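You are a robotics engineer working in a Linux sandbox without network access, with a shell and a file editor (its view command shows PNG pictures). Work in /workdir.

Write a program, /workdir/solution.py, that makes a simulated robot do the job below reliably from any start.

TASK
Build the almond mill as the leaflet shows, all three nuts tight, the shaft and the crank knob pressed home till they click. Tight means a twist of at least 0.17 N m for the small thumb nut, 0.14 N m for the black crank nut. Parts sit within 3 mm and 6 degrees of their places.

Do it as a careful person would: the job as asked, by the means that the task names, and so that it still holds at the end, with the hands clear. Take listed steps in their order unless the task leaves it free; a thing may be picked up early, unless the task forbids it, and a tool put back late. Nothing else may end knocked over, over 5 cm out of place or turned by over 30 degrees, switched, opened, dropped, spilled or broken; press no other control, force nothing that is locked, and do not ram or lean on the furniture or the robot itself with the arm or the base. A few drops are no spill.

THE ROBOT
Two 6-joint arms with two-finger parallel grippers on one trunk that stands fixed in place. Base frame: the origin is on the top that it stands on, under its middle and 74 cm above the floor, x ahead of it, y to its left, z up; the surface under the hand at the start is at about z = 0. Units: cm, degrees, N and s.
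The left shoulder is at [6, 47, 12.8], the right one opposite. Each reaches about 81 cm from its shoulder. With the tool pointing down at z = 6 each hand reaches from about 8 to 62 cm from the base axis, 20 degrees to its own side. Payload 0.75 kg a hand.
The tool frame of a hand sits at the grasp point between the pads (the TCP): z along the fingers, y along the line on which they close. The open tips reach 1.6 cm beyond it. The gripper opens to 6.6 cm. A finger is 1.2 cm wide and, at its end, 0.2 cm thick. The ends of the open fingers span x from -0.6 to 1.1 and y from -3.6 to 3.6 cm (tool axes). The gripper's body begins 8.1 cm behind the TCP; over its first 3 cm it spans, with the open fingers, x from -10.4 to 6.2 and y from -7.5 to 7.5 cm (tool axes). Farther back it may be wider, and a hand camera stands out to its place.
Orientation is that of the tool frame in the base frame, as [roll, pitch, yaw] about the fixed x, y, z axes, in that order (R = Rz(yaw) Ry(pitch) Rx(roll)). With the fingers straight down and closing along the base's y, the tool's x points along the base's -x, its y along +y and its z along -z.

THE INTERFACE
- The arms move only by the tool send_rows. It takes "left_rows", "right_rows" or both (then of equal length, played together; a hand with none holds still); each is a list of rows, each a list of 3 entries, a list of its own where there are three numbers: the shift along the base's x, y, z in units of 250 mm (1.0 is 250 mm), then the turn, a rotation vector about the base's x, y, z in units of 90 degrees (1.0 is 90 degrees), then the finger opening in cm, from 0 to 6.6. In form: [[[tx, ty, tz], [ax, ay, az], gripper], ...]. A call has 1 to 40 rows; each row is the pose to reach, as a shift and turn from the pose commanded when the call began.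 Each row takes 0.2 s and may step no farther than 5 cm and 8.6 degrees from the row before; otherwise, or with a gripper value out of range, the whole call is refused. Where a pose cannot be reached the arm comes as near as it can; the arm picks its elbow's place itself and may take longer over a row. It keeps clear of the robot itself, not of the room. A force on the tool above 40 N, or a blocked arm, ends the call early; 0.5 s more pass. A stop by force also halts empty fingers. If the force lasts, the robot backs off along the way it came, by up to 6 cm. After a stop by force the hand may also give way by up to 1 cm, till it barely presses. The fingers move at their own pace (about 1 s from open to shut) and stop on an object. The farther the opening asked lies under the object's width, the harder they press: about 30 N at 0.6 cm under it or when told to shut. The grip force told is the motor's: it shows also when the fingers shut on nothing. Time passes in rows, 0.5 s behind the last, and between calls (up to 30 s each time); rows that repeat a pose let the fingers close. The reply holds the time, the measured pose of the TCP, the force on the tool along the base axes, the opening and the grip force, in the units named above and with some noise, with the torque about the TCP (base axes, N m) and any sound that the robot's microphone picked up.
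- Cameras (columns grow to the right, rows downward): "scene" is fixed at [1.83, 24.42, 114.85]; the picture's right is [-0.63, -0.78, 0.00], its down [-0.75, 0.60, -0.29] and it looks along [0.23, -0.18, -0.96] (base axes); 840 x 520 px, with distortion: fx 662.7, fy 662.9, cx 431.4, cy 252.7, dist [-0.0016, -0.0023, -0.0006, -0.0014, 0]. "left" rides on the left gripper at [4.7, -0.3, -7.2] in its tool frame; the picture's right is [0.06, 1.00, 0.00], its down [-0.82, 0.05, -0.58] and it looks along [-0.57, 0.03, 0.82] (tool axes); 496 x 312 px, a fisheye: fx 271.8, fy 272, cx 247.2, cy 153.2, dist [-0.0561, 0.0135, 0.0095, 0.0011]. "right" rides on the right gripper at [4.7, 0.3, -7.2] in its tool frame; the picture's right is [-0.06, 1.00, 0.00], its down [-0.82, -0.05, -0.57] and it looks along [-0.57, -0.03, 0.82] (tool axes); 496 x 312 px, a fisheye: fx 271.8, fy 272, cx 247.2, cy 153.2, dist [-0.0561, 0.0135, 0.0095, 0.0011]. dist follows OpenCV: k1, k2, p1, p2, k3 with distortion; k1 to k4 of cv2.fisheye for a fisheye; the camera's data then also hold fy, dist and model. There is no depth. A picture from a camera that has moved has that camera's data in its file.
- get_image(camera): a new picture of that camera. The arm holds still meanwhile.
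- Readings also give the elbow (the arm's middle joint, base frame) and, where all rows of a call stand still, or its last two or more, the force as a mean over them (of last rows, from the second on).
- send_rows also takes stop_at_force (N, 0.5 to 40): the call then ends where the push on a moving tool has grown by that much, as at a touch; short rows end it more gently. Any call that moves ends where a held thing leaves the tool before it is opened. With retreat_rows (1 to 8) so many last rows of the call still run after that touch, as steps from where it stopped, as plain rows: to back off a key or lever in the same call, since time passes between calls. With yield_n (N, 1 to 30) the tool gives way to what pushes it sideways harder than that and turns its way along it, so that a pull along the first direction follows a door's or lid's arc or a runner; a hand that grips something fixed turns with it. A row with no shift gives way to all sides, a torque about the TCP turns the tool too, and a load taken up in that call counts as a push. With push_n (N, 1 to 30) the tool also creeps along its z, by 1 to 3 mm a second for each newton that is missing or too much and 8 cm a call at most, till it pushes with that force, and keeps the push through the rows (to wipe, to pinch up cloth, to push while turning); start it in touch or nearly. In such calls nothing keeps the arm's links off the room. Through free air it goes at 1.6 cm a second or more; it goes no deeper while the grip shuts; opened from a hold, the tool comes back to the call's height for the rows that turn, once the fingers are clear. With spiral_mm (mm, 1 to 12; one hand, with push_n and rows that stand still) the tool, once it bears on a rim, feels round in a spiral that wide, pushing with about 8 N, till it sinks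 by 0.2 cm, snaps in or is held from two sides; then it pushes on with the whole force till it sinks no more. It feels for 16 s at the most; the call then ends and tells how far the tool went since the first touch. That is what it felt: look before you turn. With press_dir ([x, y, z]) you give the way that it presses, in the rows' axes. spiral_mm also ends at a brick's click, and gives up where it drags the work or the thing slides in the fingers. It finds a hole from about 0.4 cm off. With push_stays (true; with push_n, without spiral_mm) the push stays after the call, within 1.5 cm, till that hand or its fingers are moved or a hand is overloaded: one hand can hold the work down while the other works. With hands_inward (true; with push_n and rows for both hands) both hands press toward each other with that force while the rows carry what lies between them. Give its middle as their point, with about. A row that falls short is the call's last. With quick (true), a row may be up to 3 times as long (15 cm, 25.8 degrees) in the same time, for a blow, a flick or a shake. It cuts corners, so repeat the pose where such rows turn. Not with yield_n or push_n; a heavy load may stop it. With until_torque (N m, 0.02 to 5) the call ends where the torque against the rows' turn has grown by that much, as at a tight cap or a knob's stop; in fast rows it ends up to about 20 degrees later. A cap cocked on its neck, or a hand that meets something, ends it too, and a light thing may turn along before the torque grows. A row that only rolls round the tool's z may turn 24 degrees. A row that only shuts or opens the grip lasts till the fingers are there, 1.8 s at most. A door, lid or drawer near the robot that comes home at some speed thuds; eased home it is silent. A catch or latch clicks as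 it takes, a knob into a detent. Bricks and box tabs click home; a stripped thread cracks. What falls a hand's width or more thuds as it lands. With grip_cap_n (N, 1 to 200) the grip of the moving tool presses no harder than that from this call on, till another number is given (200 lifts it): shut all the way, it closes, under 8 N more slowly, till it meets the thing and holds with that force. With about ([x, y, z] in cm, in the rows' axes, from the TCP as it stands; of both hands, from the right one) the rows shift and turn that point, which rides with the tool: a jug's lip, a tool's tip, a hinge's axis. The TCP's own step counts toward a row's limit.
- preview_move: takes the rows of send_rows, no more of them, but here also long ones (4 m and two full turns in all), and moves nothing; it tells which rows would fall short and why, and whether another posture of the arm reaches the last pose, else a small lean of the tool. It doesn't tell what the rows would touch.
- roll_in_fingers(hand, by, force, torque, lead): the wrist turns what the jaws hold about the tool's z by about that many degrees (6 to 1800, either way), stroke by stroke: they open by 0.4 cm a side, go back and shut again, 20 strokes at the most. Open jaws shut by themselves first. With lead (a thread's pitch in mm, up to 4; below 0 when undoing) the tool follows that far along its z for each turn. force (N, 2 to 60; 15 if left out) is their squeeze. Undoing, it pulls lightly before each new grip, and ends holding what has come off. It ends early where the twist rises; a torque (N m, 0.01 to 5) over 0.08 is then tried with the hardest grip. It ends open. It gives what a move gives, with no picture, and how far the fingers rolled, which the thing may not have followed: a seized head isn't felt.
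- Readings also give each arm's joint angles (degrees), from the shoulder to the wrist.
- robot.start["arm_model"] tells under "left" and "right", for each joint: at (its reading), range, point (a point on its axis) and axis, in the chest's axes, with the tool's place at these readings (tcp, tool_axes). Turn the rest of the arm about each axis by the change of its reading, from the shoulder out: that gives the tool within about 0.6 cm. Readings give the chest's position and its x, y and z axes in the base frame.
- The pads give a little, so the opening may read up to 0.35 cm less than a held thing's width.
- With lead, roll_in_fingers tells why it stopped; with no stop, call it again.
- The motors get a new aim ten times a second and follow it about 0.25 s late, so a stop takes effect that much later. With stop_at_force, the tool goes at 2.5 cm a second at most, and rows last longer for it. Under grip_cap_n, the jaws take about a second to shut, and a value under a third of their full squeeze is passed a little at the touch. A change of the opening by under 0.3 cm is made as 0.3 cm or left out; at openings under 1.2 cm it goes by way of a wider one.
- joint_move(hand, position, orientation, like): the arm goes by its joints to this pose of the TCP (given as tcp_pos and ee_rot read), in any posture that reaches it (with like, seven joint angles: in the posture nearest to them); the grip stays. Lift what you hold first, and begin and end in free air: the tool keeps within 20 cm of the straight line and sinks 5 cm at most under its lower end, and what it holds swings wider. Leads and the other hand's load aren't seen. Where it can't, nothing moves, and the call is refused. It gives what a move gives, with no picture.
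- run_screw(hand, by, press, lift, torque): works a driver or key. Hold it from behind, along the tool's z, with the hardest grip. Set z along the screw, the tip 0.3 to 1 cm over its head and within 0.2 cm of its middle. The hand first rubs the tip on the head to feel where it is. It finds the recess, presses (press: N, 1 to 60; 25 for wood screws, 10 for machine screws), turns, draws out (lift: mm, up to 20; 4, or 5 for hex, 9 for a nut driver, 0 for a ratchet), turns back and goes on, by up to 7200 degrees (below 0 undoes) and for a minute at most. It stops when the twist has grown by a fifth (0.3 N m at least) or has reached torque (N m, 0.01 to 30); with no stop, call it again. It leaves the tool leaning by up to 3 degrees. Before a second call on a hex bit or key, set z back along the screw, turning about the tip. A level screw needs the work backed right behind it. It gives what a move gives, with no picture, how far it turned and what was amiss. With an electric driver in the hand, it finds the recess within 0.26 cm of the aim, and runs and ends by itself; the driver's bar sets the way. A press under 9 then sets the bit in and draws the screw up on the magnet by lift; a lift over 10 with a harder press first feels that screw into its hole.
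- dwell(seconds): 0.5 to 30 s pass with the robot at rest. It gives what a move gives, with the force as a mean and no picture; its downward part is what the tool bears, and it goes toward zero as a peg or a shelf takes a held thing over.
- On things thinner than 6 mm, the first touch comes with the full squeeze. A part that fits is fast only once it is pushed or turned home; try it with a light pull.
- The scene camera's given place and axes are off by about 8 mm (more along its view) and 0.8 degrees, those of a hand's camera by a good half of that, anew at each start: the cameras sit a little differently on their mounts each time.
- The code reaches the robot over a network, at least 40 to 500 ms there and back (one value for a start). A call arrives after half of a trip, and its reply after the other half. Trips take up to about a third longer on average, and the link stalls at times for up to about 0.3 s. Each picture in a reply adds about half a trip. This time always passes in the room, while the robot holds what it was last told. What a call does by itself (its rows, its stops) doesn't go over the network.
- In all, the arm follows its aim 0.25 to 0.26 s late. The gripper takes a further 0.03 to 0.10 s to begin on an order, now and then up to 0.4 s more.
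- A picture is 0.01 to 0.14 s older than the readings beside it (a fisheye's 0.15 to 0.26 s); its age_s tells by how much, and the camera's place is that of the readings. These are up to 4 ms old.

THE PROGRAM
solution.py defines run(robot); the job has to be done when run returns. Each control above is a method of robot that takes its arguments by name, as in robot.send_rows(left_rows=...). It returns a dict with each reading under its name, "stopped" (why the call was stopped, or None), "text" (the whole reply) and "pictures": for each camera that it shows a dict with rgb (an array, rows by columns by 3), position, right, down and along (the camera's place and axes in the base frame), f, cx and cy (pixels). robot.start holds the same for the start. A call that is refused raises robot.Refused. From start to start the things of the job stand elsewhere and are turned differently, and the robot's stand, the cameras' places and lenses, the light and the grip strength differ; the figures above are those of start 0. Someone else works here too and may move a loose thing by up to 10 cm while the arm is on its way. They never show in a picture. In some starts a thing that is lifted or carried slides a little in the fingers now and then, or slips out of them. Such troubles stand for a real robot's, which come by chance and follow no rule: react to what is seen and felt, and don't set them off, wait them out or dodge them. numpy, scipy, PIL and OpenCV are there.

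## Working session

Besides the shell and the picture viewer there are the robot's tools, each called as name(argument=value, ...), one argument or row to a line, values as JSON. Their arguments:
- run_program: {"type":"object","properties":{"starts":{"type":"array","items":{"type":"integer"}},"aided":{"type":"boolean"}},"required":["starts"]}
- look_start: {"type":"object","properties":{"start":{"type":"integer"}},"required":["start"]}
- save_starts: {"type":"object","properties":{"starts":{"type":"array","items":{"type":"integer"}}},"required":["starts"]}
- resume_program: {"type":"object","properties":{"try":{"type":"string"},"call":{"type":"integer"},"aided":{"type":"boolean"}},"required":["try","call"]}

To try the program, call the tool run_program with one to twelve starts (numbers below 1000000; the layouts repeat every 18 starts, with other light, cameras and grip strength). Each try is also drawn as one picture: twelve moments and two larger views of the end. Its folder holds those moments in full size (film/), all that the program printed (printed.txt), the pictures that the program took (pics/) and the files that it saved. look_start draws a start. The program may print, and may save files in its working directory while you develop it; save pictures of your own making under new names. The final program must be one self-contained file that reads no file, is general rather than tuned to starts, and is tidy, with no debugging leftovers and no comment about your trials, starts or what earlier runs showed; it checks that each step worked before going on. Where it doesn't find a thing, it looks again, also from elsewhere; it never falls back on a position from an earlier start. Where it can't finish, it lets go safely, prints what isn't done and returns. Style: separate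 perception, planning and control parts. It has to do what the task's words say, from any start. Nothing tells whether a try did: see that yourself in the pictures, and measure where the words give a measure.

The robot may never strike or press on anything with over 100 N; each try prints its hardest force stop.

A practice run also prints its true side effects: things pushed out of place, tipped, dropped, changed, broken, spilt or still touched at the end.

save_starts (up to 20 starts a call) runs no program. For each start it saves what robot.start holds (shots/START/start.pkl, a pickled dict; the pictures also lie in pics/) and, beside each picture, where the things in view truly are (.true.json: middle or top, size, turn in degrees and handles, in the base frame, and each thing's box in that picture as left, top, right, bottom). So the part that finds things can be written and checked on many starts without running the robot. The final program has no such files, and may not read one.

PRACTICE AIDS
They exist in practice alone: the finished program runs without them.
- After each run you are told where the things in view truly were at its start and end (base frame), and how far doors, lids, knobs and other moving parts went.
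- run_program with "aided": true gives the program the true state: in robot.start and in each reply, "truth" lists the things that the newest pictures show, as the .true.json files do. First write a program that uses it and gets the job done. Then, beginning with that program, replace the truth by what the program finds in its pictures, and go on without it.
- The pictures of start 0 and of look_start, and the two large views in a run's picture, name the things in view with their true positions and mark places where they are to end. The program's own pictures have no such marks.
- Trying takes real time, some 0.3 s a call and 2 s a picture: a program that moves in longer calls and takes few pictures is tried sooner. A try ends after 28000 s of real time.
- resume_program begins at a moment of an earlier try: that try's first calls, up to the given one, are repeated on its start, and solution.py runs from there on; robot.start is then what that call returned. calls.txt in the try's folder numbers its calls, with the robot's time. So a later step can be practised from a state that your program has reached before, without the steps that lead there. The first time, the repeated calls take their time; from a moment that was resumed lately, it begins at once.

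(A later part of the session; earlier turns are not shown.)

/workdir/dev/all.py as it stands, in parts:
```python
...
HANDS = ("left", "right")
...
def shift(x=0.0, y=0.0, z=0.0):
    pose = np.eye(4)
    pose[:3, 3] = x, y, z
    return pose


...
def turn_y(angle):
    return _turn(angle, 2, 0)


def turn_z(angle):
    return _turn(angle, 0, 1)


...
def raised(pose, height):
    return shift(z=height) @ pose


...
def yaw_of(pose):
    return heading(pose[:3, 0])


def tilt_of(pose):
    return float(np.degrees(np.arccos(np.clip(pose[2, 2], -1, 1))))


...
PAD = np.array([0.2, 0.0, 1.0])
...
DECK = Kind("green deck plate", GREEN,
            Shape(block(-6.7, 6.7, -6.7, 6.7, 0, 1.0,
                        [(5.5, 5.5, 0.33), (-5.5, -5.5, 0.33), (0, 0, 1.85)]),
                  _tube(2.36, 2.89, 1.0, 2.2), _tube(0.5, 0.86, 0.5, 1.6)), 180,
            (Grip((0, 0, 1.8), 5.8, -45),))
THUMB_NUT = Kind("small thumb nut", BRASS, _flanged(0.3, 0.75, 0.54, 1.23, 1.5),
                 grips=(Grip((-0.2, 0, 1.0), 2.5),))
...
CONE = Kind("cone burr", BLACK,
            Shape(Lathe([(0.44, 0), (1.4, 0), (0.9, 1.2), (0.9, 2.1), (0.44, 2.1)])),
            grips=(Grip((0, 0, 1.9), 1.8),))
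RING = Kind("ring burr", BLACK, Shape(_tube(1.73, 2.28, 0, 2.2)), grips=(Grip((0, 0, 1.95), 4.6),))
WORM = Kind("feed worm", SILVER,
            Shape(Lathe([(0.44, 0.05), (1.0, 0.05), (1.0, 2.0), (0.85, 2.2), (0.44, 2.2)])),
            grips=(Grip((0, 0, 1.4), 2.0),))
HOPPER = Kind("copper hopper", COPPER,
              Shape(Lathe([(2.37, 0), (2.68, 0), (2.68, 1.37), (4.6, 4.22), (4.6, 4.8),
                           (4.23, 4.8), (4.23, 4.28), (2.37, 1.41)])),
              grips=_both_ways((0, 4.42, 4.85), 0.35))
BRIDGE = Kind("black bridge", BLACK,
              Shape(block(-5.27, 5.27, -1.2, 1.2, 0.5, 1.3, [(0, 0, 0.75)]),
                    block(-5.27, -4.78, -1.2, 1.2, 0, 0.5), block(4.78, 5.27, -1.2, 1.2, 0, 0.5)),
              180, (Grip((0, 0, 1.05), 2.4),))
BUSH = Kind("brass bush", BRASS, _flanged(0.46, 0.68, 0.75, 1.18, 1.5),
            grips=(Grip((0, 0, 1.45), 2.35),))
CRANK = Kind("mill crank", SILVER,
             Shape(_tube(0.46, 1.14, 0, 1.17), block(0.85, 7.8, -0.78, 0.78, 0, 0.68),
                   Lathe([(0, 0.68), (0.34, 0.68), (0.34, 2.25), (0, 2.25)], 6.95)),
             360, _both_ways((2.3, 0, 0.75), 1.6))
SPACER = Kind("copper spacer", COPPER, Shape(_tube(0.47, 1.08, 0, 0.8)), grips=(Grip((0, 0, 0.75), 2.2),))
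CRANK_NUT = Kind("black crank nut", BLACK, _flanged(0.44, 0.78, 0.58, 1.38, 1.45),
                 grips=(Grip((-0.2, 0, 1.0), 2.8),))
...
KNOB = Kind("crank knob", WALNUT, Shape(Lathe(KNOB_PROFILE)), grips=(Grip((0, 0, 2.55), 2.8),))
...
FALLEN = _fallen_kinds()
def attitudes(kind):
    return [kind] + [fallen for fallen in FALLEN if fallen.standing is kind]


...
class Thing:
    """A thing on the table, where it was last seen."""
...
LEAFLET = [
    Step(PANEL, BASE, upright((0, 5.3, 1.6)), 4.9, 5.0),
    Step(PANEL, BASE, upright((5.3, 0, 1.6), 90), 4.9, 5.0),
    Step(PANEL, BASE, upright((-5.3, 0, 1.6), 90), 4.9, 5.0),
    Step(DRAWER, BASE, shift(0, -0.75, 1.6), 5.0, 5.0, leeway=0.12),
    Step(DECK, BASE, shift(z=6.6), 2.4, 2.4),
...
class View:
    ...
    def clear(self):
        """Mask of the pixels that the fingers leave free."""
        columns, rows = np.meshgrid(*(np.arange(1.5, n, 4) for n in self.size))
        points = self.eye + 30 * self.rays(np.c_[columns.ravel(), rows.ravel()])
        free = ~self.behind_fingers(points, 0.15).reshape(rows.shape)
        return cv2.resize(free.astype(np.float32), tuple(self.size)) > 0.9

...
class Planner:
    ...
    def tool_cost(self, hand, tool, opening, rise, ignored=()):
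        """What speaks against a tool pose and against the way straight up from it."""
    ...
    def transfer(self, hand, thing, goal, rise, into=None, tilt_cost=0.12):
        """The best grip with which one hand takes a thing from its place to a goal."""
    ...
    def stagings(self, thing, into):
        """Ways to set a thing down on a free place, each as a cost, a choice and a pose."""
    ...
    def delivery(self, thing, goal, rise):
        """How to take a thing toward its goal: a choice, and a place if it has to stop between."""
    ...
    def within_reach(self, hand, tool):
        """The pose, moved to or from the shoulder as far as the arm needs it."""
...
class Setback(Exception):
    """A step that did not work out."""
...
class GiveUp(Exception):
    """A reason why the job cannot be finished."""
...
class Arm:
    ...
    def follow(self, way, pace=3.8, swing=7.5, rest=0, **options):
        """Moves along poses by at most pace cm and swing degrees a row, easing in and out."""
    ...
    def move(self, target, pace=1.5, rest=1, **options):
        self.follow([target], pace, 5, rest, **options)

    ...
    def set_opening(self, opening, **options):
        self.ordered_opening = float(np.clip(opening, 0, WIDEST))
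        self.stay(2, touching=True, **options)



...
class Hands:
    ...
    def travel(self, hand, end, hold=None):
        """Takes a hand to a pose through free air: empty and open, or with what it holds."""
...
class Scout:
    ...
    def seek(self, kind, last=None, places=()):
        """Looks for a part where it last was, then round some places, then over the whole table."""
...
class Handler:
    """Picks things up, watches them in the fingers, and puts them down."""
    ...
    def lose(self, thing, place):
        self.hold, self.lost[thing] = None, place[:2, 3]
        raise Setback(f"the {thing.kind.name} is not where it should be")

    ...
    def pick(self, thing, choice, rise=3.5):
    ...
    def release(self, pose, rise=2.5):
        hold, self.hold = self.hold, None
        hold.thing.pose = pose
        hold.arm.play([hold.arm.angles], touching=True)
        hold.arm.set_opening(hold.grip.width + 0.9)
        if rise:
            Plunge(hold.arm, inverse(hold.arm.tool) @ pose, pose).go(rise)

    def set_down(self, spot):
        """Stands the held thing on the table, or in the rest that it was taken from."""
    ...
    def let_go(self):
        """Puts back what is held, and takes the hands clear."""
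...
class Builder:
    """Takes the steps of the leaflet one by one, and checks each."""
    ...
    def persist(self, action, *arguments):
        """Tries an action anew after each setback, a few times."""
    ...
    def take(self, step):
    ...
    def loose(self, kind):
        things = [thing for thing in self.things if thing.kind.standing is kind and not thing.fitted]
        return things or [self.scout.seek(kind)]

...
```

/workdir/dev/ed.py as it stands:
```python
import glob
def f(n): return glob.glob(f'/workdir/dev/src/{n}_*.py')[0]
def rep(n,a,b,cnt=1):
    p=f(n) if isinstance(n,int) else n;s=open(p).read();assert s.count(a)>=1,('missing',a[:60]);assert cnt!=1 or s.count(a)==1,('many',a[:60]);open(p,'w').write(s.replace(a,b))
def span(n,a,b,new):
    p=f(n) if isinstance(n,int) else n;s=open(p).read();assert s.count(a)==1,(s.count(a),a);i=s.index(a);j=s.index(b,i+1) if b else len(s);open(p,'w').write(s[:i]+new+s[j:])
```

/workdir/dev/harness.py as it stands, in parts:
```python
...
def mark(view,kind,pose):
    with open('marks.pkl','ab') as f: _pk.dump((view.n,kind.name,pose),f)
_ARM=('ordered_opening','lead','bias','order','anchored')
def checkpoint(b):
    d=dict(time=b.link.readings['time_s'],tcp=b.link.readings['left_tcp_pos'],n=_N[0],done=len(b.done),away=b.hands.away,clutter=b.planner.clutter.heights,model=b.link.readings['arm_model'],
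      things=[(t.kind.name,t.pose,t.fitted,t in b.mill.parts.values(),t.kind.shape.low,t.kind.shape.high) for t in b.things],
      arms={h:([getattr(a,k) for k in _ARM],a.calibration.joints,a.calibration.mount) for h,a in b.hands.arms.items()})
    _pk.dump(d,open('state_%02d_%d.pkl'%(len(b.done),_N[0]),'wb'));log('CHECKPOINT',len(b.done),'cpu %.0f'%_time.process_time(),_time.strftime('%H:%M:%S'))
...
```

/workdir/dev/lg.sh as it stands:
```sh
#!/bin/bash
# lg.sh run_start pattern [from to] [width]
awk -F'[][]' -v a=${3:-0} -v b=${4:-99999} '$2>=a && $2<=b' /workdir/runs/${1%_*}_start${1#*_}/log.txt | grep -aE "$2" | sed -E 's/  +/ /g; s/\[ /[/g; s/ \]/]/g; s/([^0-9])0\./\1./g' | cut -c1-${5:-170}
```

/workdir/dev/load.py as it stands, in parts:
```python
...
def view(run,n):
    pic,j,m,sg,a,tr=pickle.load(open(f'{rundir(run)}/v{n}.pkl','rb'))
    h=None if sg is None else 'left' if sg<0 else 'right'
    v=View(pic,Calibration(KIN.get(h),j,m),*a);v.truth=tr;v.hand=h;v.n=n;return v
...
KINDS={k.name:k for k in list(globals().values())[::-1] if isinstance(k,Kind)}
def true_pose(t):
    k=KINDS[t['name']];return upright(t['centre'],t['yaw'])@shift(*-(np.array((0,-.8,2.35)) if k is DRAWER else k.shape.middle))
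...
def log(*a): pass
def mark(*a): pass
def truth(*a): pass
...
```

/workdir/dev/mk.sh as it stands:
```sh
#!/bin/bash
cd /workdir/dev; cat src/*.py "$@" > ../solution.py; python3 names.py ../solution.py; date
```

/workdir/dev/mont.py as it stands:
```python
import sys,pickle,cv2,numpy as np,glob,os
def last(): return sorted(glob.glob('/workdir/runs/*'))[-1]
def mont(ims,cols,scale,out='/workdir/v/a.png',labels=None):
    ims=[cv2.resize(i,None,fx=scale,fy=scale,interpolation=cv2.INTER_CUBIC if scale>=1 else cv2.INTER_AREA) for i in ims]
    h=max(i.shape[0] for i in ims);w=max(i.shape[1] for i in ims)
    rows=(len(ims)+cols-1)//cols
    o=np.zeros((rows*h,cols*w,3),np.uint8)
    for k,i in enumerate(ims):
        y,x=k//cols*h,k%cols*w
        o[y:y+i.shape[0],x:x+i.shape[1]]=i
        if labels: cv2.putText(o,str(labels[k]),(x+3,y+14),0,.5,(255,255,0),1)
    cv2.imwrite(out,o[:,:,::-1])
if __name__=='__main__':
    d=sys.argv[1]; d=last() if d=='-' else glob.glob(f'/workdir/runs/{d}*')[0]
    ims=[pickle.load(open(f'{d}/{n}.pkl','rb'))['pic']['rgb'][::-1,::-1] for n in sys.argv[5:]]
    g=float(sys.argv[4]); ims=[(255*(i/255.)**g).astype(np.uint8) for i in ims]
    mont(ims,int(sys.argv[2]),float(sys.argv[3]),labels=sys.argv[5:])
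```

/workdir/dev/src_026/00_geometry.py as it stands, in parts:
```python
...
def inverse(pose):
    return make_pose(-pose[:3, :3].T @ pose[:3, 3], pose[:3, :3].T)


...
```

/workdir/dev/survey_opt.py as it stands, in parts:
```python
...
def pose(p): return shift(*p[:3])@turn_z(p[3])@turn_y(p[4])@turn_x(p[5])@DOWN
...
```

```bash
cd /workdir/dev && cat > x13.py <<'E'

_rng=np.random.default_rng(_START);_DROP=[]
_pick=Handler.pick
def _p(self,t,c,rise=3.5):
    _pick(self,t,c,rise)
    if not _DROP: return
    wild=_DROP.pop();arm=self.hold.arm;P=self.planner
    h=_rng.uniform(2,4) if wild else _rng.uniform(0,11)
    way=[P.within_reach(arm.hand,raised(arm.tool,h))]
    if wild:
        o=[way[0]@shift(*PAD)@turn_z(_rng.uniform(0,360))@turn_y(_rng.uniform(45,60))@shift(*-PAD) for _ in range(30)]
        o=[x@turn_z(-yaw_of(inverse(way[0])@x)) for x in o]
        way.append(P.within_reach(arm.hand,min(o,key=lambda x:max(.5,P.tool_cost(arm.hand,x,3,3,[t])))))
    arm.follow(way,pace=3);arm.ordered_opening=min(6.6,c.grip.width+.5);log('DROP',t.kind.name,wild,h)
    with suppress(Setback): arm.follow([P.within_reach(arm.hand,shift(*_rng.uniform(-2,2,2),5)@arm.tool)],pace=3,rest=4)
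    with suppress(Setback): arm.set_opening(0)
    raise Setback('dropped')
Handler.pick=_p
def right(b,kind):
    for _ in range(6):
        T=[t for t in b.loose(kind) if t.kind is not kind]
        if not T: return
        t=T[0];choice,spot=b.planner.delivery(t,None,0)
        log('=====',kind.name,'att %.0f>%.0f' % (tilt_of(t.kind.lie), tilt_of((choice.into or t.kind).lie)), choice.hand, 'cost %.1f' % choice.cost, 'tilt', choice.tilt, 'spot', spot is not None and spot[:2, 3])
        if not np.isfinite(choice.cost): raise GiveUp('reach')
        b.handler.pick(t,choice);b.handler.set_down(spot);b.scout.seek(kind,t,[spot[:2,3]])
def upset(b,kind):
    t=b.loose(kind)[0];A=[a for a in attitudes(kind)[1:] if tilt_of(a.lie)<100 and kind is not CRANK] or [attitudes(CONE)[1].righted]*(kind is CONE)
    if A:
        _,c,spot=min(b.planner.stagings(Thing(replace(kind,righted=kind),t.pose) if 0 else t,A[_rng.integers(len(A))]),key=first)
        into=A[_rng.integers(len(A))];t.kind=replace(kind,righted=kind);_,c,spot=min(b.planner.stagings(t,into),key=first);t.kind=kind
        if c.cost<7:
            log('UPSET',kind.name,tilt_of(into.lie));b.handler.pick(t,c);arm=b.hands.travel(c.hand,raised(spot@c.placing,3),b.handler.hold)
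            arm.move(raised(spot@c.placing,_rng.uniform(.7,3)));b.handler.release(spot,0);b.handler.lose(t,spot)
    c=min((b.planner.transfer(h,t,t.pose,4) for h in HANDS),key=lambda c:c.cost);_DROP.append(1);b.handler.pick(t,c)
def run(robot):
    b=Builder(robot);b.persist(b.scout.survey);b.persist(b.study_base);checkpoint(b)
    if _START%2:
        for st in LEAFLET[:3]+LEAFLET[4:5]+LEAFLET[7:8]:
            _DROP[:]=[0]*(st.kind is not DECK);checkpoint(b)
            try: b.take(st)
            except GiveUp as e: log('GIVEUP',e)
        return
    kinds=[THUMB_NUT,CONE,RING,WORM,HOPPER,BRIDGE,BUSH,CRANK,SPACER,CRANK_NUT,KNOB]
    for i in _rng.permutation(11)[:8]:
        try: upset(b,kinds[i])
        except Setback as e: log('SETBACK',e);b.handler.let_go()
        _DROP[:]=[];checkpoint(b)
        try: b.persist(right,b,kinds[i])
        except GiveUp as e: log('GIVEUP',e);b.handler.lost.clear()
E
python3 - <<'E'
from ed import *
rep('harness.py',"things=[(t.kind.name,","things=[(t.kind.name+('#%d'%FALLEN.index(t.kind) if t.kind in FALLEN else ''),")
rep('harness.py',"def mark(","_KINDS.update({k.name+'#%d'%i:k for i,k in enumerate(FALLEN)})\ndef mark(")
rep('harness.py',"_pk.dump((view.n,kind.name,pose),f)","_pk.dump((view.n,kind.name,pose@kind.lie),f)")
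rep('load.py',"def true_pose(","KINDS.update({k.name+'#%d'%i:k for i,k in enumerate(FALLEN)})\ndef true_pose(")
E
./mk.sh harness.py x13.py
```

```text
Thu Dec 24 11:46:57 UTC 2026
```

run_program(
  starts=[60,61,62,65,66,67,68,69],
  aided=true,
)

```text
start 60: the program ran to its end; ended at 1575 s after 626 calls; force stops 0; side effects: none; picture: runs/036_start60/film.png
truly, at the start (base frame, cm): mill base middle [34.4, 7.6, 4.5], turned -90.0 degrees; side panel middle [40.6, 26.5, 2.9], turned -90.0 degrees; side panel middle [44.6, 26.5, 2.9], turned -90.0 degrees; side panel middle [48.6, 26.5, 2.9], turned -90.0 degrees; meal drawer middle [15.0, -0.6, 2.4], turned -93.0 degrees; green deck plate middle [45.1, 46.3, 1.1], turned -131.0 degrees; cone burr middle [46.1, 13.8, 1.1], turned -38.0 degrees; ring burr middle [20.3, 14.4, 1.1], turned -72.0 degrees; feed worm middle [45.4, 7.0, 1.1], turned -130.0 degrees; copper hopper middle [46.3, -23.3, 2.4], turned 165.0 degrees; black bridge middle [35.8, -8.7, 0.7], turned -131.0 degrees; brass bush middle [21.8, -13.1, 0.8], turned -169.0 degrees; mill crank middle [20.6, -18.6, 1.1], turned -10.0 degrees; copper spacer middle [48.6, -8.4, 0.4], turned -169.0 degrees; small thumb nut middle [9.8, 32.1, 0.8], turned -140.0 degrees; small thumb nut middle [17.2, 31.6, 0.8], turned -73.0 degrees
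truly, at the end (base frame, cm): mill base middle [34.4, 7.6, 4.5], turned -90.0 degrees; side panel middle [40.6, 26.5, 2.9], turned -90.0 degrees; side panel middle [44.6, 26.5, 2.9], turned -90.0 degrees; side panel middle [48.6, 26.5, 2.9], turned -90.0 degrees; meal drawer middle [15.0, -0.6, 2.4], turned -93.0 degrees; green deck plate middle [45.1, 46.3, 1.1], turned -131.0 degrees; cone burr middle [46.1, 13.8, 1.1], turned -38.0 degrees; ring burr middle [20.3, 14.4, 1.1], turned -72.0 degrees; feed worm middle [45.4, 7.0, 1.1], turned -130.0 degrees; copper hopper middle [35.8, 38.3, 2.4], turned 121.0 degrees; black bridge middle [36.2, -7.7, 0.7], turned -79.0 degrees; brass bush middle [26.2, -5.8, 0.8], turned -54.0 degrees; mill crank middle [34.0, 32.0, 1.1], turned 172.0 degrees; copper spacer middle [43.5, -16.2, 0.4], turned -128.0 degrees; small thumb nut middle [9.8, 32.1, 0.8], turned -140.0 degrees; small thumb nut middle [30.0, 24.4, 0.8], turned -16.0 degrees

start 61: the program ran to its end; ended at 944 s after 384 calls; force stops 5, the hardest at 44 N; side effects: none; picture: runs/036_start61/film.png
truly, at the start (base frame, cm): mill base middle [39.1, 8.2, 4.5], turned -102.0 degrees; side panel middle [40.6, 26.5, 2.9], turned -90.0 degrees; side panel middle [44.6, 26.5, 2.9], turned -90.0 degrees; side panel middle [48.6, 26.5, 2.9], turned -90.0 degrees; meal drawer middle [8.6, 28.2, 2.4], turned 85.0 degrees; green deck plate middle [33.3, 48.5, 1.1], turned 89.0 degrees; cone burr middle [42.9, -5.6, 1.1], turned 103.0 degrees; ring burr middle [22.7, -4.6, 1.1], turned -145.0 degrees; feed worm middle [34.2, -5.9, 1.1], turned -13.0 degrees; copper hopper middle [45.1, -14.0, 2.4], turned -90.0 degrees; black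 bridge middle [19.2, -17.3, 0.7], turned -52.0 degrees; brass bush middle [33.1, -17.5, 0.8], turned 35.0 degrees; mill crank middle [37.2, -26.9, 1.1], turned -143.0 degrees; copper spacer middle [46.9, -24.9, 0.4], turned -167.0 degrees; small thumb nut middle [33.5, 30.7, 0.8], turned 174.0 degrees; small thumb nut middle [20.0, 42.2, 0.8], turned 145.0 degrees
truly, at the end (base frame, cm): mill base middle [39.2, 8.1, 4.5], turned -103.0 degrees; side panel middle [37.1, 29.5, 1.3], turned -122.0 degrees; side panel middle [45.0, 26.5, 2.9], turned -90.0 degrees; meal drawer middle [8.6, 28.2, 2.4], turned 85.0 degrees; green deck plate middle [39.3, 8.2, 7.7], turned 77.0 degrees; cone burr middle [42.7, -5.5, 1.1], turned 102.0 degrees; ring burr middle [22.7, -4.6, 1.1], turned -145.0 degrees; feed worm middle [34.2, -5.9, 1.1], turned -13.0 degrees; copper hopper middle [45.1, -14.0, 2.4], turned -90.0 degrees; black bridge middle [19.2, -17.3, 0.7], turned -52.0 degrees; brass bush middle [33.1, -17.5, 0.8], turned 35.0 degrees; mill crank middle [37.2, -26.9, 1.1], turned -143.0 degrees; small thumb nut middle [32.5, 29.6, 0.8], turned -170.0 degrees; small thumb nut middle [20.0, 42.2, 0.8], turned 145.0 degrees; mill shaft middle [44.9, -3.9, 0.4], turned -12.0 degrees; black crank nut middle [66.0, 31.4, 0.8], turned 141.0 degrees

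start 62: the program ran to its end; ended at 926 s after 406 calls; force stops 0; side effects: none; picture: runs/036_start62/film.png
truly, at the start (base frame, cm): mill base middle [32.0, 3.1, 4.5], turned -92.0 degrees; side panel middle [35.6, 21.5, 2.9], turned -90.0 degrees; side panel middle [39.6, 21.5, 2.9], turned -90.0 degrees; side panel middle [43.6, 21.5, 2.9], turned -90.0 degrees; meal drawer middle [15.9, 19.5, 2.4], turned -97.0 degrees; green deck plate middle [34.6, 41.8, 1.1], turned -172.0 degrees; cone burr middle [44.9, 6.7, 1.1], turned -140.0 degrees; ring burr middle [12.0, -10.1, 1.1], turned 151.0 degrees; feed worm middle [25.1, -7.9, 1.1], turned -100.0 degrees; copper hopper middle [34.2, -17.2, 2.4], turned -67.0 degrees; black bridge middle [21.5, -28.6, 0.7], turned -165.0 degrees; brass bush middle [18.5, -17.3, 0.8], turned -139.0 degrees; mill crank middle [10.3, -20.6, 1.1], turned 88.0 degrees; copper spacer middle [48.1, -26.2, 0.4], turned 167.0 degrees; small thumb nut middle [19.3, 27.7, 0.8], turned -68.0 degrees; small thumb nut middle [3.6, 34.2, 0.8], turned -8.0 degrees
truly, at the end (base frame, cm): mill base middle [32.0, 3.1, 4.5], turned -92.0 degrees; side panel middle [35.6, 21.5, 2.9], turned -90.0 degrees; side panel middle [39.6, 21.5, 2.9], turned -90.0 degrees; side panel middle [43.6, 21.5, 2.9], turned -90.0 degrees; meal drawer middle [6.3, 18.1, 2.4], turned -95.0 degrees; green deck plate middle [34.6, 41.8, 1.1], turned -172.0 degrees; cone burr middle [47.7, 5.5, 1.1], turned -151.0 degrees; ring burr middle [11.8, -9.2, 1.1], turned 149.0 degrees; feed worm middle [25.1, -7.9, 1.1], turned -100.0 degrees; copper hopper middle [15.9, -2.1, 2.4], turned -68.0 degrees; black bridge middle [21.5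, -28.6, 0.7], turned -165.0 degrees; brass bush middle [16.2, 8.1, 0.8], turned -142.0 degrees; mill crank middle [14.7, -20.9, 1.1], turned 134.0 degrees; copper spacer middle [20.0, -8.0, 0.4], turned 172.0 degrees; small thumb nut middle [27.3, 18.0, 0.8], turned 99.0 degrees; small thumb nut middle [3.6, 34.2, 0.8], turned -8.0 degrees

start 65: the program ran to its end; ended at 992 s after 486 calls; force stops 0; side effects: none; picture: runs/036_start65/film.png
truly, at the start (base frame, cm): mill base middle [34.6, 10.0, 4.5], turned -90.0 degrees; side panel middle [40.6, 26.5, 2.9], turned -90.0 degrees; side panel middle [44.6, 26.5, 2.9], turned -90.0 degrees; side panel middle [48.6, 26.5, 2.9], turned -90.0 degrees; meal drawer middle [16.9, 16.1, 2.4], turned 70.0 degrees; green deck plate middle [56.3, 45.1, 1.1], turned -152.0 degrees; cone burr middle [15.1, -20.0, 1.1], turned 152.0 degrees; ring burr middle [57.1, -21.9, 1.1], turned -33.0 degrees; feed worm middle [25.9, -4.4, 1.1], turned -142.0 degrees; copper hopper middle [41.3, -19.7, 2.4], turned -97.0 degrees; black bridge middle [34.6, -7.4, 0.7], turned -97.0 degrees; brass bush middle [20.9, -2.6, 0.8], turned 3.0 degrees; mill crank middle [21.5, -11.1, 1.1], turned -33.0 degrees; copper spacer middle [25.0, -19.1, 0.4], turned 149.0 degrees; small thumb nut middle [39.9, 39.3, 0.8], turned -169.0 degrees; small thumb nut middle [34.3, 31.2, 0.8], turned 33.0 degrees
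truly, at the end (base frame, cm): mill base middle [34.6, 10.0, 4.5], turned -90.0 degrees; side panel middle [34.7, 4.7, 4.1], turned 0.0 degrees; meal drawer middle [16.9, 16.1, 2.4], turned 70.0 degrees; green deck plate middle [34.7, 9.9, 7.7], turned 90.0 degrees; cone burr middle [15.1, -20.0, 1.1], turned 152.0 degrees; ring burr middle [57.1, -21.9, 1.1], turned -33.0 degrees; feed worm middle [25.9, -4.4, 1.1], turned -142.0 degrees; copper hopper middle [41.3, -19.7, 2.4], turned -97.0 degrees; black bridge middle [34.6, -7.4, 0.7], turned -97.0 degrees; brass bush middle [20.9, -2.6, 0.8], turned 3.0 degrees; mill crank middle [21.5, -11.1, 1.1], turned -33.0 degrees; copper spacer middle [25.0, -19.1, 0.4], turned 149.0 degrees; small thumb nut middle [39.9, 39.3, 0.8], turned -169.0 degrees; small thumb nut middle [34.3, 31.2, 0.8], turned 33.0 degrees; mill shaft middle [34.7, 9.9, 12.7], turned -66.0 degrees; black crank nut middle [12.5, 35.5, 0.8], turned -130.0 degrees

start 66: the program ran to its end; ended at 1140 s after 502 calls; force stops 0; side effects: none; picture: runs/036_start66/film.png
truly, at the start (base frame, cm): mill base middle [41.5, 10.8, 4.5], turned 178.0 degrees; side panel middle [40.6, 26.5, 2.9], turned -90.0 degrees; side panel middle [44.6, 26.5, 2.9], turned -90.0 degrees; side panel middle [48.6, 26.5, 2.9], turned -90.0 degrees; meal drawer middle [24.5, 41.1, 2.4], turned -173.0 degrees; green deck plate middle [41.6, 44.8, 1.1], turned 49.0 degrees; cone burr middle [34.3, -14.5, 1.1], turned -148.0 degrees; ring burr middle [20.4, 8.4, 1.1], turned -179.0 degrees; feed worm middle [14.2, -1.6, 1.1], turned 18.0 degrees; copper hopper middle [44.9, -23.7, 2.4], turned -129.0 degrees; black bridge middle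 [11.9, -12.6, 0.7], turned 122.0 degrees; brass bush middle [28.2, -4.3, 0.8], turned -162.0 degrees; mill crank middle [27.0, -25.3, 1.1], turned -22.0 degrees; copper spacer middle [34.6, -9.1, 0.4], turned 158.0 degrees; small thumb nut middle [28.5, 27.4, 0.8], turned 61.0 degrees; small thumb nut middle [25.3, 15.6, 0.8], turned 123.0 degrees
truly, at the end (base frame, cm): mill base middle [41.5, 10.8, 4.5], turned 178.0 degrees; side panel middle [40.6, 26.5, 2.9], turned -90.0 degrees; side panel middle [44.6, 26.5, 2.9], turned -90.0 degrees; side panel middle [48.6, 26.5, 2.9], turned -90.0 degrees; meal drawer middle [24.5, 41.1, 2.4], turned -173.0 degrees; green deck plate middle [41.6, 44.8, 1.1], turned 49.0 degrees; cone burr middle [26.7, 2.1, 1.1], turned -62.0 degrees; ring burr middle [20.4, 8.4, 1.1], turned -179.0 degrees; feed worm middle [14.2, -1.6, 1.1], turned 18.0 degrees; copper hopper middle [18.5, 20.4, 2.4], turned 47.0 degrees; black bridge middle [18.5, -18.7, 0.7], turned 125.0 degrees; brass bush middle [14.6, 4.3, 0.8], turned -59.0 degrees; mill crank middle [24.9, -31.8, 1.1], turned -75.0 degrees; copper spacer middle [20.8, -3.7, 0.4], turned 33.0 degrees; small thumb nut middle [28.5, 27.4, 0.8], turned 61.0 degrees; small thumb nut middle [24.6, 17.1, 0.8], turned 105.0 degrees

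start 67: the program ran to its end; ended at 1264 s after 532 calls; force stops 0; side effects: none; picture: runs/036_start67/film.png
truly, at the start (base frame, cm): mill base middle [37.8, 9.0, 4.5], turned -3.0 degrees; side panel middle [40.6, 26.5, 2.9], turned -90.0 degrees; side panel middle [44.6, 26.5, 2.9], turned -90.0 degrees; side panel middle [48.6, 26.5, 2.9], turned -90.0 degrees; meal drawer middle [9.2, 19.2, 2.4], turned 48.0 degrees; green deck plate middle [39.5, 47.7, 1.1], turned -7.0 degrees; cone burr middle [41.2, -17.3, 1.1], turned 21.0 degrees; ring burr middle [21.6, 16.6, 1.1], turned 78.0 degrees; feed worm middle [23.5, -2.9, 1.1], turned 119.0 degrees; copper hopper middle [34.4, -5.8, 2.4], turned -87.0 degrees; black bridge middle [50.3, -24.3, 0.7], turned -143.0 degrees; brass bush middle [26.3, 5.7, 0.8], turned -170.0 degrees; mill crank middle [11.3, -13.8, 1.1], turned 16.0 degrees; copper spacer middle [18.2, 7.9, 0.4], turned -102.0 degrees; small thumb nut middle [62.1, 35.1, 0.8], turned -102.0 degrees; small thumb nut middle [26.9, 30.4, 0.8], turned 125.0 degrees
truly, at the end (base frame, cm): mill base middle [37.8, 9.0, 4.5], turned -3.0 degrees; side panel middle [38.2, 14.3, 4.1], turned -3.0 degrees; side panel middle [32.5, 9.2, 4.1], turned -93.0 degrees; meal drawer middle [9.2, 19.2, 2.4], turned 48.0 degrees; green deck plate middle [37.9, 9.1, 7.7], turned -3.0 degrees; cone burr middle [41.2, -17.3, 1.1], turned 21.0 degrees; ring burr middle [21.6, 16.6, 1.1], turned 78.0 degrees; feed worm middle [18.9, -10.3, 1.1], turned 121.0 degrees; copper hopper middle [34.4, -5.8, 2.4], turned -87.0 degrees; black bridge middle [50.3, -24.3, 0.7], turned -143.0 degrees; brass bush middle [26.3, 5.7, 0.8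], turned -170.0 degrees; mill crank middle [11.3, -13.8, 1.1], turned 16.0 degrees; copper spacer middle [18.2, 7.9, 0.4], turned -102.0 degrees; small thumb nut middle [62.1, 35.1, 0.8], turned -102.0 degrees; small thumb nut middle [26.9, 30.4, 0.8], turned 125.0 degrees; mill shaft middle [43.7, 40.1, 0.4], turned 159.0 degrees

start 68: the program ran to its end; ended at 1491 s after 636 calls; force stops 0; side effects: none; picture: runs/036_start68/film.png
truly, at the start (base frame, cm): mill base middle [42.4, 10.4, 4.5], turned -98.0 degrees; side panel middle [40.6, 26.5, 2.9], turned -90.0 degrees; side panel middle [44.6, 26.5, 2.9], turned -90.0 degrees; side panel middle [48.6, 26.5, 2.9], turned -90.0 degrees; meal drawer middle [27.8, 25.7, 2.4], turned -96.0 degrees; green deck plate middle [41.6, 40.5, 1.1], turned -90.0 degrees; cone burr middle [13.3, -4.2, 1.1], turned -171.0 degrees; ring burr middle [11.3, 1.5, 1.1], turned -92.0 degrees; feed worm middle [20.5, 1.3, 1.1], turned -48.0 degrees; copper hopper middle [42.7, -13.6, 2.4], turned -159.0 degrees; black bridge middle [12.9, 14.9, 0.7], turned -88.0 degrees; brass bush middle [19.0, -5.0, 0.8], turned -124.0 degrees; mill crank middle [13.9, -20.0, 1.1], turned -39.0 degrees; copper spacer middle [24.7, -7.9, 0.4], turned 122.0 degrees; small thumb nut middle [17.5, 26.1, 0.8], turned 11.0 degrees; small thumb nut middle [37.2, 52.2, 0.8], turned 151.0 degrees
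truly, at the end (base frame, cm): mill base middle [42.4, 10.4, 4.5], turned -98.0 degrees; side panel middle [40.6, 26.5, 2.9], turned -90.0 degrees; side panel middle [44.6, 26.5, 2.9], turned -90.0 degrees; side panel middle [48.6, 26.5, 2.9], turned -90.0 degrees; meal drawer middle [27.8, 25.7, 2.4], turned -96.0 degrees; green deck plate middle [41.6, 40.5, 1.1], turned -90.0 degrees; cone burr middle [14.6, -6.1, 1.1], turned -91.0 degrees; ring burr middle [19.1, 3.2, 1.1], turned 116.0 degrees; feed worm middle [30.4, -6.3, 1.1], turned -26.0 degrees; copper hopper middle [26.5, 15.9, 2.4], turned 1.0 degrees; black bridge middle [12.9, 14.9, 0.7], turned -88.0 degrees; brass bush middle [24.6, -4.4, 0.8], turned -135.0 degrees; mill crank middle [17.0, -21.4, 1.1], turned -48.0 degrees; copper spacer middle [26.6, 2.1, 0.4], turned -20.0 degrees; small thumb nut middle [17.5, 26.1, 0.8], turned 11.0 degrees; small thumb nut middle [37.2, 52.2, 0.8], turned 151.0 degrees

start 69: the program ran to its end; ended at 1372 s after 576 calls; force stops 0; side effects: none; picture: runs/036_start69/film.png
truly, at the start (base frame, cm): mill base middle [34.6, 10.0, 4.5], turned -90.0 degrees; side panel middle [40.6, 26.5, 2.9], turned -90.0 degrees; side panel middle [44.6, 26.5, 2.9], turned -90.0 degrees; side panel middle [48.6, 26.5, 2.9], turned -90.0 degrees; meal drawer middle [24.8, 28.5, 2.4], turned -156.0 degrees; green deck plate middle [35.8, 50.5, 1.1], turned 127.0 degrees; cone burr middle [47.1, -18.3, 1.1], turned -88.0 degrees; ring burr middle [39.0, -2.6, 1.1], turned 7.0 degrees; feed worm middle [23.0, 13.9, 1.1], turned 55.0 degrees; copper hopper middle [15.3, -2.7, 2.4], turned 78.0 degrees; black bridge middle [38.6, -15.2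, 0.7], turned 77.0 degrees; brass bush middle [49.3, 11.2, 0.8], turned -175.0 degrees; mill crank middle [24.6, -9.1, 1.1], turned -89.0 degrees; copper spacer middle [47.5, 3.6, 0.4], turned -107.0 degrees; small thumb nut middle [22.0, 8.3, 0.8], turned -72.0 degrees; small thumb nut middle [15.3, 9.9, 0.8], turned 106.0 degrees
truly, at the end (base frame, cm): mill base middle [34.6, 10.0, 4.5], turned -90.0 degrees; side panel middle [34.7, 4.7, 4.1], turned 0.0 degrees; side panel middle [51.4, 28.1, 1.3], turned -91.0 degrees; meal drawer middle [24.8, 28.5, 2.4], turned -156.0 degrees; green deck plate middle [34.7, 9.9, 7.7], turned 90.0 degrees; cone burr middle [47.1, -18.3, 1.1], turned -88.0 degrees; ring burr middle [39.0, -2.6, 1.1], turned 7.0 degrees; feed worm middle [23.0, 13.9, 1.1], turned 55.0 degrees; copper hopper middle [15.3, -2.7, 2.4], turned 78.0 degrees; black bridge middle [38.6, -15.2, 0.7], turned 77.0 degrees; brass bush middle [49.3, 11.2, 0.8], turned -175.0 degrees; mill crank middle [24.6, -9.1, 1.1], turned -89.0 degrees; copper spacer middle [47.5, 3.6, 0.4], turned -107.0 degrees; small thumb nut middle [22.0, 8.3, 0.8], turned -72.0 degrees; small thumb nut middle [15.3, 9.9, 0.8], turned 106.0 degrees; mill shaft middle [34.7, 9.9, 12.7], turned -123.0 degrees
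```

```bash
cd /workdir/dev; cat > rl.sh <<'E'
#!/bin/bash
./lg.sh $1 "${4:-^\[[0-9]+\] (=====|IDENT|SETB|GIVEUP|UPSET|GUESS)}" ${2:-0} ${3:-99999} 250 | sed -E 's/(small thumb|black crank|copper|brass|side|mill|feed|black|crank) (nut|hopper|spacer|bush|panel|shaft|crank|worm|bridge|knob)/\2/; s/ is not where it should be/ lost/; s/ yaw [-0-9.]+//; s/([0-9]\.[0-9])[0-9]+( |\])/\1\2/g; s/, [-0-9.]+, ([0-9]+)\)$/ \1)/; s/=====/=/; s/, /,/g' | grep -v 'SETBACK dropped'
E
chmod +x rl.sh; for s in 60 62 66 68; do echo == $s; ./rl.sh 036_$s | sed -E 's/(IDENT.*:[.0-9]+) \[.*\] tilt.* ([0-9]+)\)/\1 T\2/; s/ spot.*//' | grep -v UPSET; done
```

```text
== 60
[48] SETBACK the spacer lost
[57] IDENT spacer 3 0:.06 90:.15 T0
[61] GUESSES spacer 48.3 -8.6 .75 [43.2 -16.2] .23 [31.9 -12.8] .23 [45.7 -17.8] .12 [51.5 -24.0] ([43.5,-16.2,.4] 0)
[67] IDENT spacer 3 0:.62 90:.38 T0
[85] SETBACK the bush lost
[94] IDENT bush 3 0:.39 90:.65 180:.28 54:.42 T90
[94] = bush att 90>0 right cost 3.8 tilt -40
[125] IDENT bush 3 0:.67 90:.44 180:.32 54:.48 T0
[143] SETBACK the nut lost
[152] IDENT nut 3 0:.32 90:.63 180:.33 43:.40 T90
[152] = nut att 90>0 left cost 3.7 tilt 50
[182] IDENT nut 3 0:.61 90:.41 180:.36 43:.50 T0
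[208] IDENT crank 3 0:.16 90:.19 90:.23 T90
[212] GUESSES crank 21.8 -19.8 .72 [16.3 -15.0] .57 [15.9 -16.3] .54 [16.6 -15.1] .49 [30.7 -1.9] ([16.5,-15.0,1.0] 90)
[218] IDENT crank 3 0:.26 90:.35 90:.46 T90
[224] IDENT crank 3 0:.27 90:.32 90:.46 T90
[224] = crank att 90>90 left cost 2.7 tilt -25
[256] IDENT crank 3 0:.21 90:.31 90:.47 T90
[260] GUESSES crank 14.0 10.0 .75 [14.1 9.7] .57 [23.6 -2.5] .54 [14.7 9.6] .50 [29.2 -7.6] ([14.1,9.9,1.0] 90)
[267] IDENT crank 3 0:.18 90:.24 90:.21 T90
[273] IDENT crank 3 0:.21 90:.18 90:.21 T90
[273] = crank att 90>0 left cost 3.2 tilt 45
[278] SETBACK the left arm fell short of a pose
[280] = crank att 90>0 left cost 3.5 tilt -40
[309] IDENT crank 3 0:.57 90:.22 90:.23 T0
[328] SETBACK the nut lost
[337] IDENT nut 3 0:.30 90:.62 180:.27 44:.43 [13.8 10.0 1.4] tilt 89.6 None
[337] = nut att 90>0 left cost 3.8 tilt 50
[366] IDENT nut 3 0:.61 90:.35 180:.31 44:.46 [14.1 9.8 .75] tilt .0 None
[392] IDENT bridge 3 0:.13 90:.14 180:.13 T180
[396] GUESSES bridge 33.2 -7.0 .78 [40.6 -9.8] .77 [40.6 -9.8] .51 [43.5 -5.7] .50 [40.0 -10.7] ([40.9,-9.7,.7] 180)
[402] IDENT bridge 3 0:.62 90:.23 180:.65 T180
[402] = bridge att 180>180 right cost 1.0 tilt 15
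[430] IDENT bridge 3 0:.64 90:.31 180:.70 T180
[430] = bridge att 180>90 right cost 3.1 tilt 45
[459] IDENT bridge 3 0:.20 90:.62 180:.18 T90
[459] = bridge att 90>90 right cost .3 tilt 0
[487] IDENT bridge 3 0:.20 90:.63 180:.19 T90
[487] = bridge att 90>0 right cost 3.3 tilt -45
[515] IDENT bridge 3 0:.67 90:.30 180:.45 T0
[532] SETBACK the hopper lost
[542] IDENT hopper 3 0:.22 66:.80 180:.24 T66
[542] = hopper att 66>0 left cost 2.6 tilt -25
[570] IDENT hopper 3 0:.75 66:.38 180:.24 T0
[588] SETBACK the knob lost
[597] IDENT knob 3 0:.26 90:.52 180:.26 [14.2 16.4 1.4] tilt 89.8 None
[597] = knob att 90>0 left cost 3.2 tilt -45
[626] IDENT knob 3 0:.64 90:.30 180:.31 [13.4 15.7 1.8] tilt .1 None
== 62
[62] SETBACK the bush lost
[72] IDENT bush 3 0:.28 90:.36 180:.28 54:.45 T54
[76] GUESSES bush 16.0 -2.0 .91 [14.1 -1.9] .75 [14.2 -2.0] .70 [14.0 -1.9] .70 [14.1 -1.9] ([14.3,-1.9,.9] 54)
[82] IDENT bush 3 0:.40 90:.42 180:.33 54:.69 T54
[82] = bush att 54>0 left cost 3.8 tilt 15
[113] IDENT bush 3 0:.73 90:.43 180:.35 54:.48 T0
[131] SETBACK the hopper lost
[140] IDENT hopper 3 0:.23 66:.83 180:.23 T66
[140] = hopper att 66>0 right cost 2.7 tilt 25
[169] IDENT hopper 3 0:.77 66:.39 180:.22 T0
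[187] SETBACK the nut lost
[196] IDENT nut 3 0:.31 90:.63 180:.27 44:.38 [43.5 32.1 1.6] tilt 89.8 None
[196] = nut att 90>0 left cost 3.0 tilt -45
[224] IDENT nut 3 0:.56 90:.40 180:.33 44:.48 [44.0 31.9 .81] tilt .1 None
[250] IDENT ring burr 3 0:.64 90:.32 T0
[268] SETBACK the nut lost
[278] IDENT nut 3 0:.66 90:.43 180:.38 43:.49 T0
[304] IDENT crank 3 0:.16 90:.17 90:.17 T0
[308] GUESSES crank 8.9 -20.4 .92 [14.6 -20.9] .65 [19.1 -25.7] .58 [14.7 -20.5] .53 [14.5 -20.9] ([14.7,-20.9,1.1] 0)
[314] IDENT crank 3 0:.55 90:.25 90:.26 T0
[340] IDENT cone burr 3 0:.15 180:.20 108:.27 T0
[344] GUESSES cone burr 43.9 6.0 .71 [47.7 5.3] .57 [47.6 5.3] .56 [27.5 18.3] .52 [24.6 -13.5] ([47.7,5.5,1.1] 0)
[350] IDENT cone burr 3 0:.59 180:.26 108:.35 T0
[368] SETBACK the spacer lost
[378] IDENT spacer 3 0:.25 90:.74 T90
[378] = spacer att 90>0 right cost 3.9 tilt 50
[406] IDENT spacer 3 0:.72 90:.42 T0
== 66
[63] SETBACK the spacer lost
[73] IDENT spacer 3 0:.26 90:.55 T90
[73] = spacer att 90>90 right cost .3 tilt 0
[103] IDENT spacer 3 0:.23 90:.55 T90
[103] = spacer att 90>0 left cost 6.0 tilt -40
[132] IDENT spacer 3 0:.69 90:.38 T0
[151] SETBACK the cone burr lost
[161] IDENT cone burr 3 0:.24 180:.17 108:.44 T112
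[165] GUESSES cone burr 26.0 2.0 .59 [26.6 .84] .55 [14.0 -16.1] .47 [13.2 18.4] .47 [26.8 .95] ([27.5,1.2,1.2] 112)
[171] IDENT cone burr 3 0:.23 180:.19 108:.41 T112
[178] IDENT cone burr 3 0:.16 180:.16 108:.23 T112
[182] GUESSES cone burr 32 0 .62 [26.8 1.0] .53 [27.0 1.3] .51 [47.0 .56] .47 [27.1 .51] ([27.5,1.2,1.2] 112)
[189] IDENT cone burr 3 0:.09 180:.09 108:.18 T112
[189] = cone burr att 108>20 right cost 4.6 tilt -40
[220] IDENT cone burr 3 0:.48 180:.20 108:.29 T0
[224] GUESSES cone burr 26.0 2.0 .77 [26.0 1.8] .53 [12.6 18.9] .50 [25.5 2.6] .49 [26.5 2.5] ([26.7,2.1,1.1] 0)
[230] IDENT cone burr 3 0:.18 180:.15 108:.23 T0
[243] SETBACK the bridge lost
[252] IDENT bridge 3 0:.12 90:.14 180:.11 T0
[256] GUESSES bridge 11.1 -12.7 .88 [17.5 -18.7] .66 [17.5 -18.8] .53 [20.3 -22.7] .50 [15.0 -15.] ([18.5,-18.7,.7] 0)
[262] IDENT bridge 3 0:.64 90:.20 180:.47 T0
[280] SETBACK the nut lost
[289] IDENT nut 3 0:.58 90:.35 180:.35 43:.42 T0
[315] IDENT crank 3 0:.26 90:.11 90:.12 T0
[319] GUESSES crank 23.3 -24.3 .78 [23.9 -31.8] .52 [27.9 -7.9] .49 [22.7 -31.6] .47 [23.9 -31.5] ([24.9,-31.8,1.1] 0)
[325] IDENT crank 3 0:.53 90:.22 90:.24 T0
[342] SETBACK the nut lost
[352] IDENT nut 3 0:.23 90:.59 180:.28 44:.41 [15.8 -6.0 1.4] tilt 90.1 None
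[352] = nut att 90>0 right cost 3.5 tilt -40
[381] IDENT nut 3 0:.67 90:.37 180:.35 44:.48 [15.9 -5.7 .73] tilt .2 None
[398] SETBACK the hopper lost
[407] IDENT hopper 3 0:.13 66:.25 180:.13 T66
[411] GUESSES hopper 36.0 -6.0 .75 [36.8 -1.4] .31 [36.6 .08] .30 [35.4 -1.7] .30 [39.3 -2.8] ([37.9,-1.4,3.4] 66)
[417] IDENT hopper 3 0:.23 66:.69 180:.18 T66
[417] = hopper att 66>0 left cost 2.0 tilt 33
[447] IDENT hopper 3 0:.70 66:.37 180:.23 T0
[464] SETBACK the bush lost
[473] IDENT bush 3 0:.36 90:.41 180:.29 54:.58 T54
[473] = bush att 54>0 left cost 2.4 tilt 25
[502] IDENT bush 3 0:.62 90:.40 180:.30 54:.44 T0
== 68
[63] SETBACK the nut lost
[72] IDENT nut 3 0:.23 90:.32 180:.19 44:.31 [25.6 10.2 1.3] tilt 89.9 None
[76] GUESSES nut 26.0 12.0 .88 [25.7 9.2] .87 [25.6 9.2] .71 [25.5 9.0] .65 [25.8 9.4] None
[82] IDENT nut 3 0:.66 90:.35 180:.64 44:.40 [25.6 9.1 .44] tilt .1 None
[108] IDENT crank 3 0:.38 90:.21 90:.18 T0
[112] GUESSES crank 12.2 -20.4 .85 [16.4 -21.2] .65 [26.0 -5.3] .60 [21.2 -6.4] .53 [16.6 -21.3] ([17.0,-21.4,1.1] 0)
[118] IDENT crank 3 0:.53 90:.26 90:.24 T0
[136] SETBACK the ring burr lost
[145] IDENT ring burr 3 0:.10 90:.21 T180
[149] GUESSES ring burr 14.0 4.0 .87 [18.5 3.3] .54 [18.3 3.3] .35 [32.6 7.6] .29 [17.6 13.6] ([19.1,3.2,1.1] 180)
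[155] IDENT ring burr 3 0:.64 90:.29 T180
[174] SETBACK the spacer lost
[184] IDENT spacer 3 0:.29 90:.72 T90
[184] = spacer att 90>90 right cost .3 tilt 0
[211] IDENT spacer 3 0:.18 90:.33 T90
[215] GUESSES spacer 26.0 -2.0 .85 [28.8 .56] .54 [28.8 -1.4] .52 [28.7 .72] .24 [16.9 16.1] ([29.5,.4,1.0] 90)
[222] IDENT spacer 3 0:.29 90:.70 T90
[222] = spacer att 90>0 right cost 3.7 tilt 50
[228] SETBACK something is in the hand's way
[231] = spacer att 90>0 right cost 4.6 tilt 50
[236] SETBACK something is in the hand's way
[239] = spacer att 90>0 right cost 5.6 tilt 50
[245] SETBACK something is in the hand's way
[248] = spacer att 90>0 right cost 6.7 tilt 50
[255] SETBACK something is in the hand's way
[258] = spacer att 90>90 right cost .2 tilt 0
[285] IDENT spacer 3 0:.24 90:.71 T90
[285] = spacer att 90>90 right cost .4 tilt 0
[316] IDENT spacer 3 0:.27 90:.70 T90
[316] = spacer att 90>90 right cost .4 tilt 0
[345] IDENT spacer 3 0:.26 90:.70 T90
[345] = spacer att 90>90 right cost .4 tilt 0
[375] IDENT spacer 3 0:.26 90:.70 T90
[375] = spacer att 90>90 right cost .4 tilt 0
[404] IDENT spacer 3 0:.26 90:.71 T90
[404] = spacer att 90>0 right cost 4.2 tilt -40
[434] IDENT spacer 3 0:.71 90:.37 T180
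[452] SETBACK the hopper lost
[461] IDENT hopper 3 0:.16 66:.33 180:.21 T66
[465] GUESSES hopper 32.0 -4.0 .92 [29.9 -1.2] .38 [30.1 .2] .36 [29.9 .1] .30 [27.7 2.7] ([31.0,-1.6,3.5] 66)
[471] IDENT hopper 3 0:.28 66:.81 180:.24 T66
[471] = hopper att 66>0 left cost 2.1 tilt 33
[500] IDENT hopper 3 0:.78 66:.41 180:.25 T0
[517] SETBACK the bush lost
[527] IDENT bush 3 0:.39 90:.43 180:.34 54:.73 T54
[527] = bush att 54>0 left cost 2.0 tilt -33
[557] IDENT bush 3 0:.69 90:.46 180:.36 54:.47 T0
[560] SETBACK the worm lost
[569] IDENT worm 3 0:.13 90:.21 T0
[573] GUESSES worm 19.8 1.4 .73 [29.8 -6.1] .66 [30.1 -5.8] .52 [14.4 -16.2] .38 [29.4 -4.1] ([30.4,-6.3,1.1] 0)
[580] IDENT worm 3 0:.55 90:.40 T0
[597] SETBACK the cone burr lost
[606] IDENT cone burr 3 0:.27 180:.27 108:.60 T112
[606] = cone burr att 108>20 right cost 3.6 tilt 45
[636] IDENT cone burr 3 0:.55 180:.27 108:.32 T0
```

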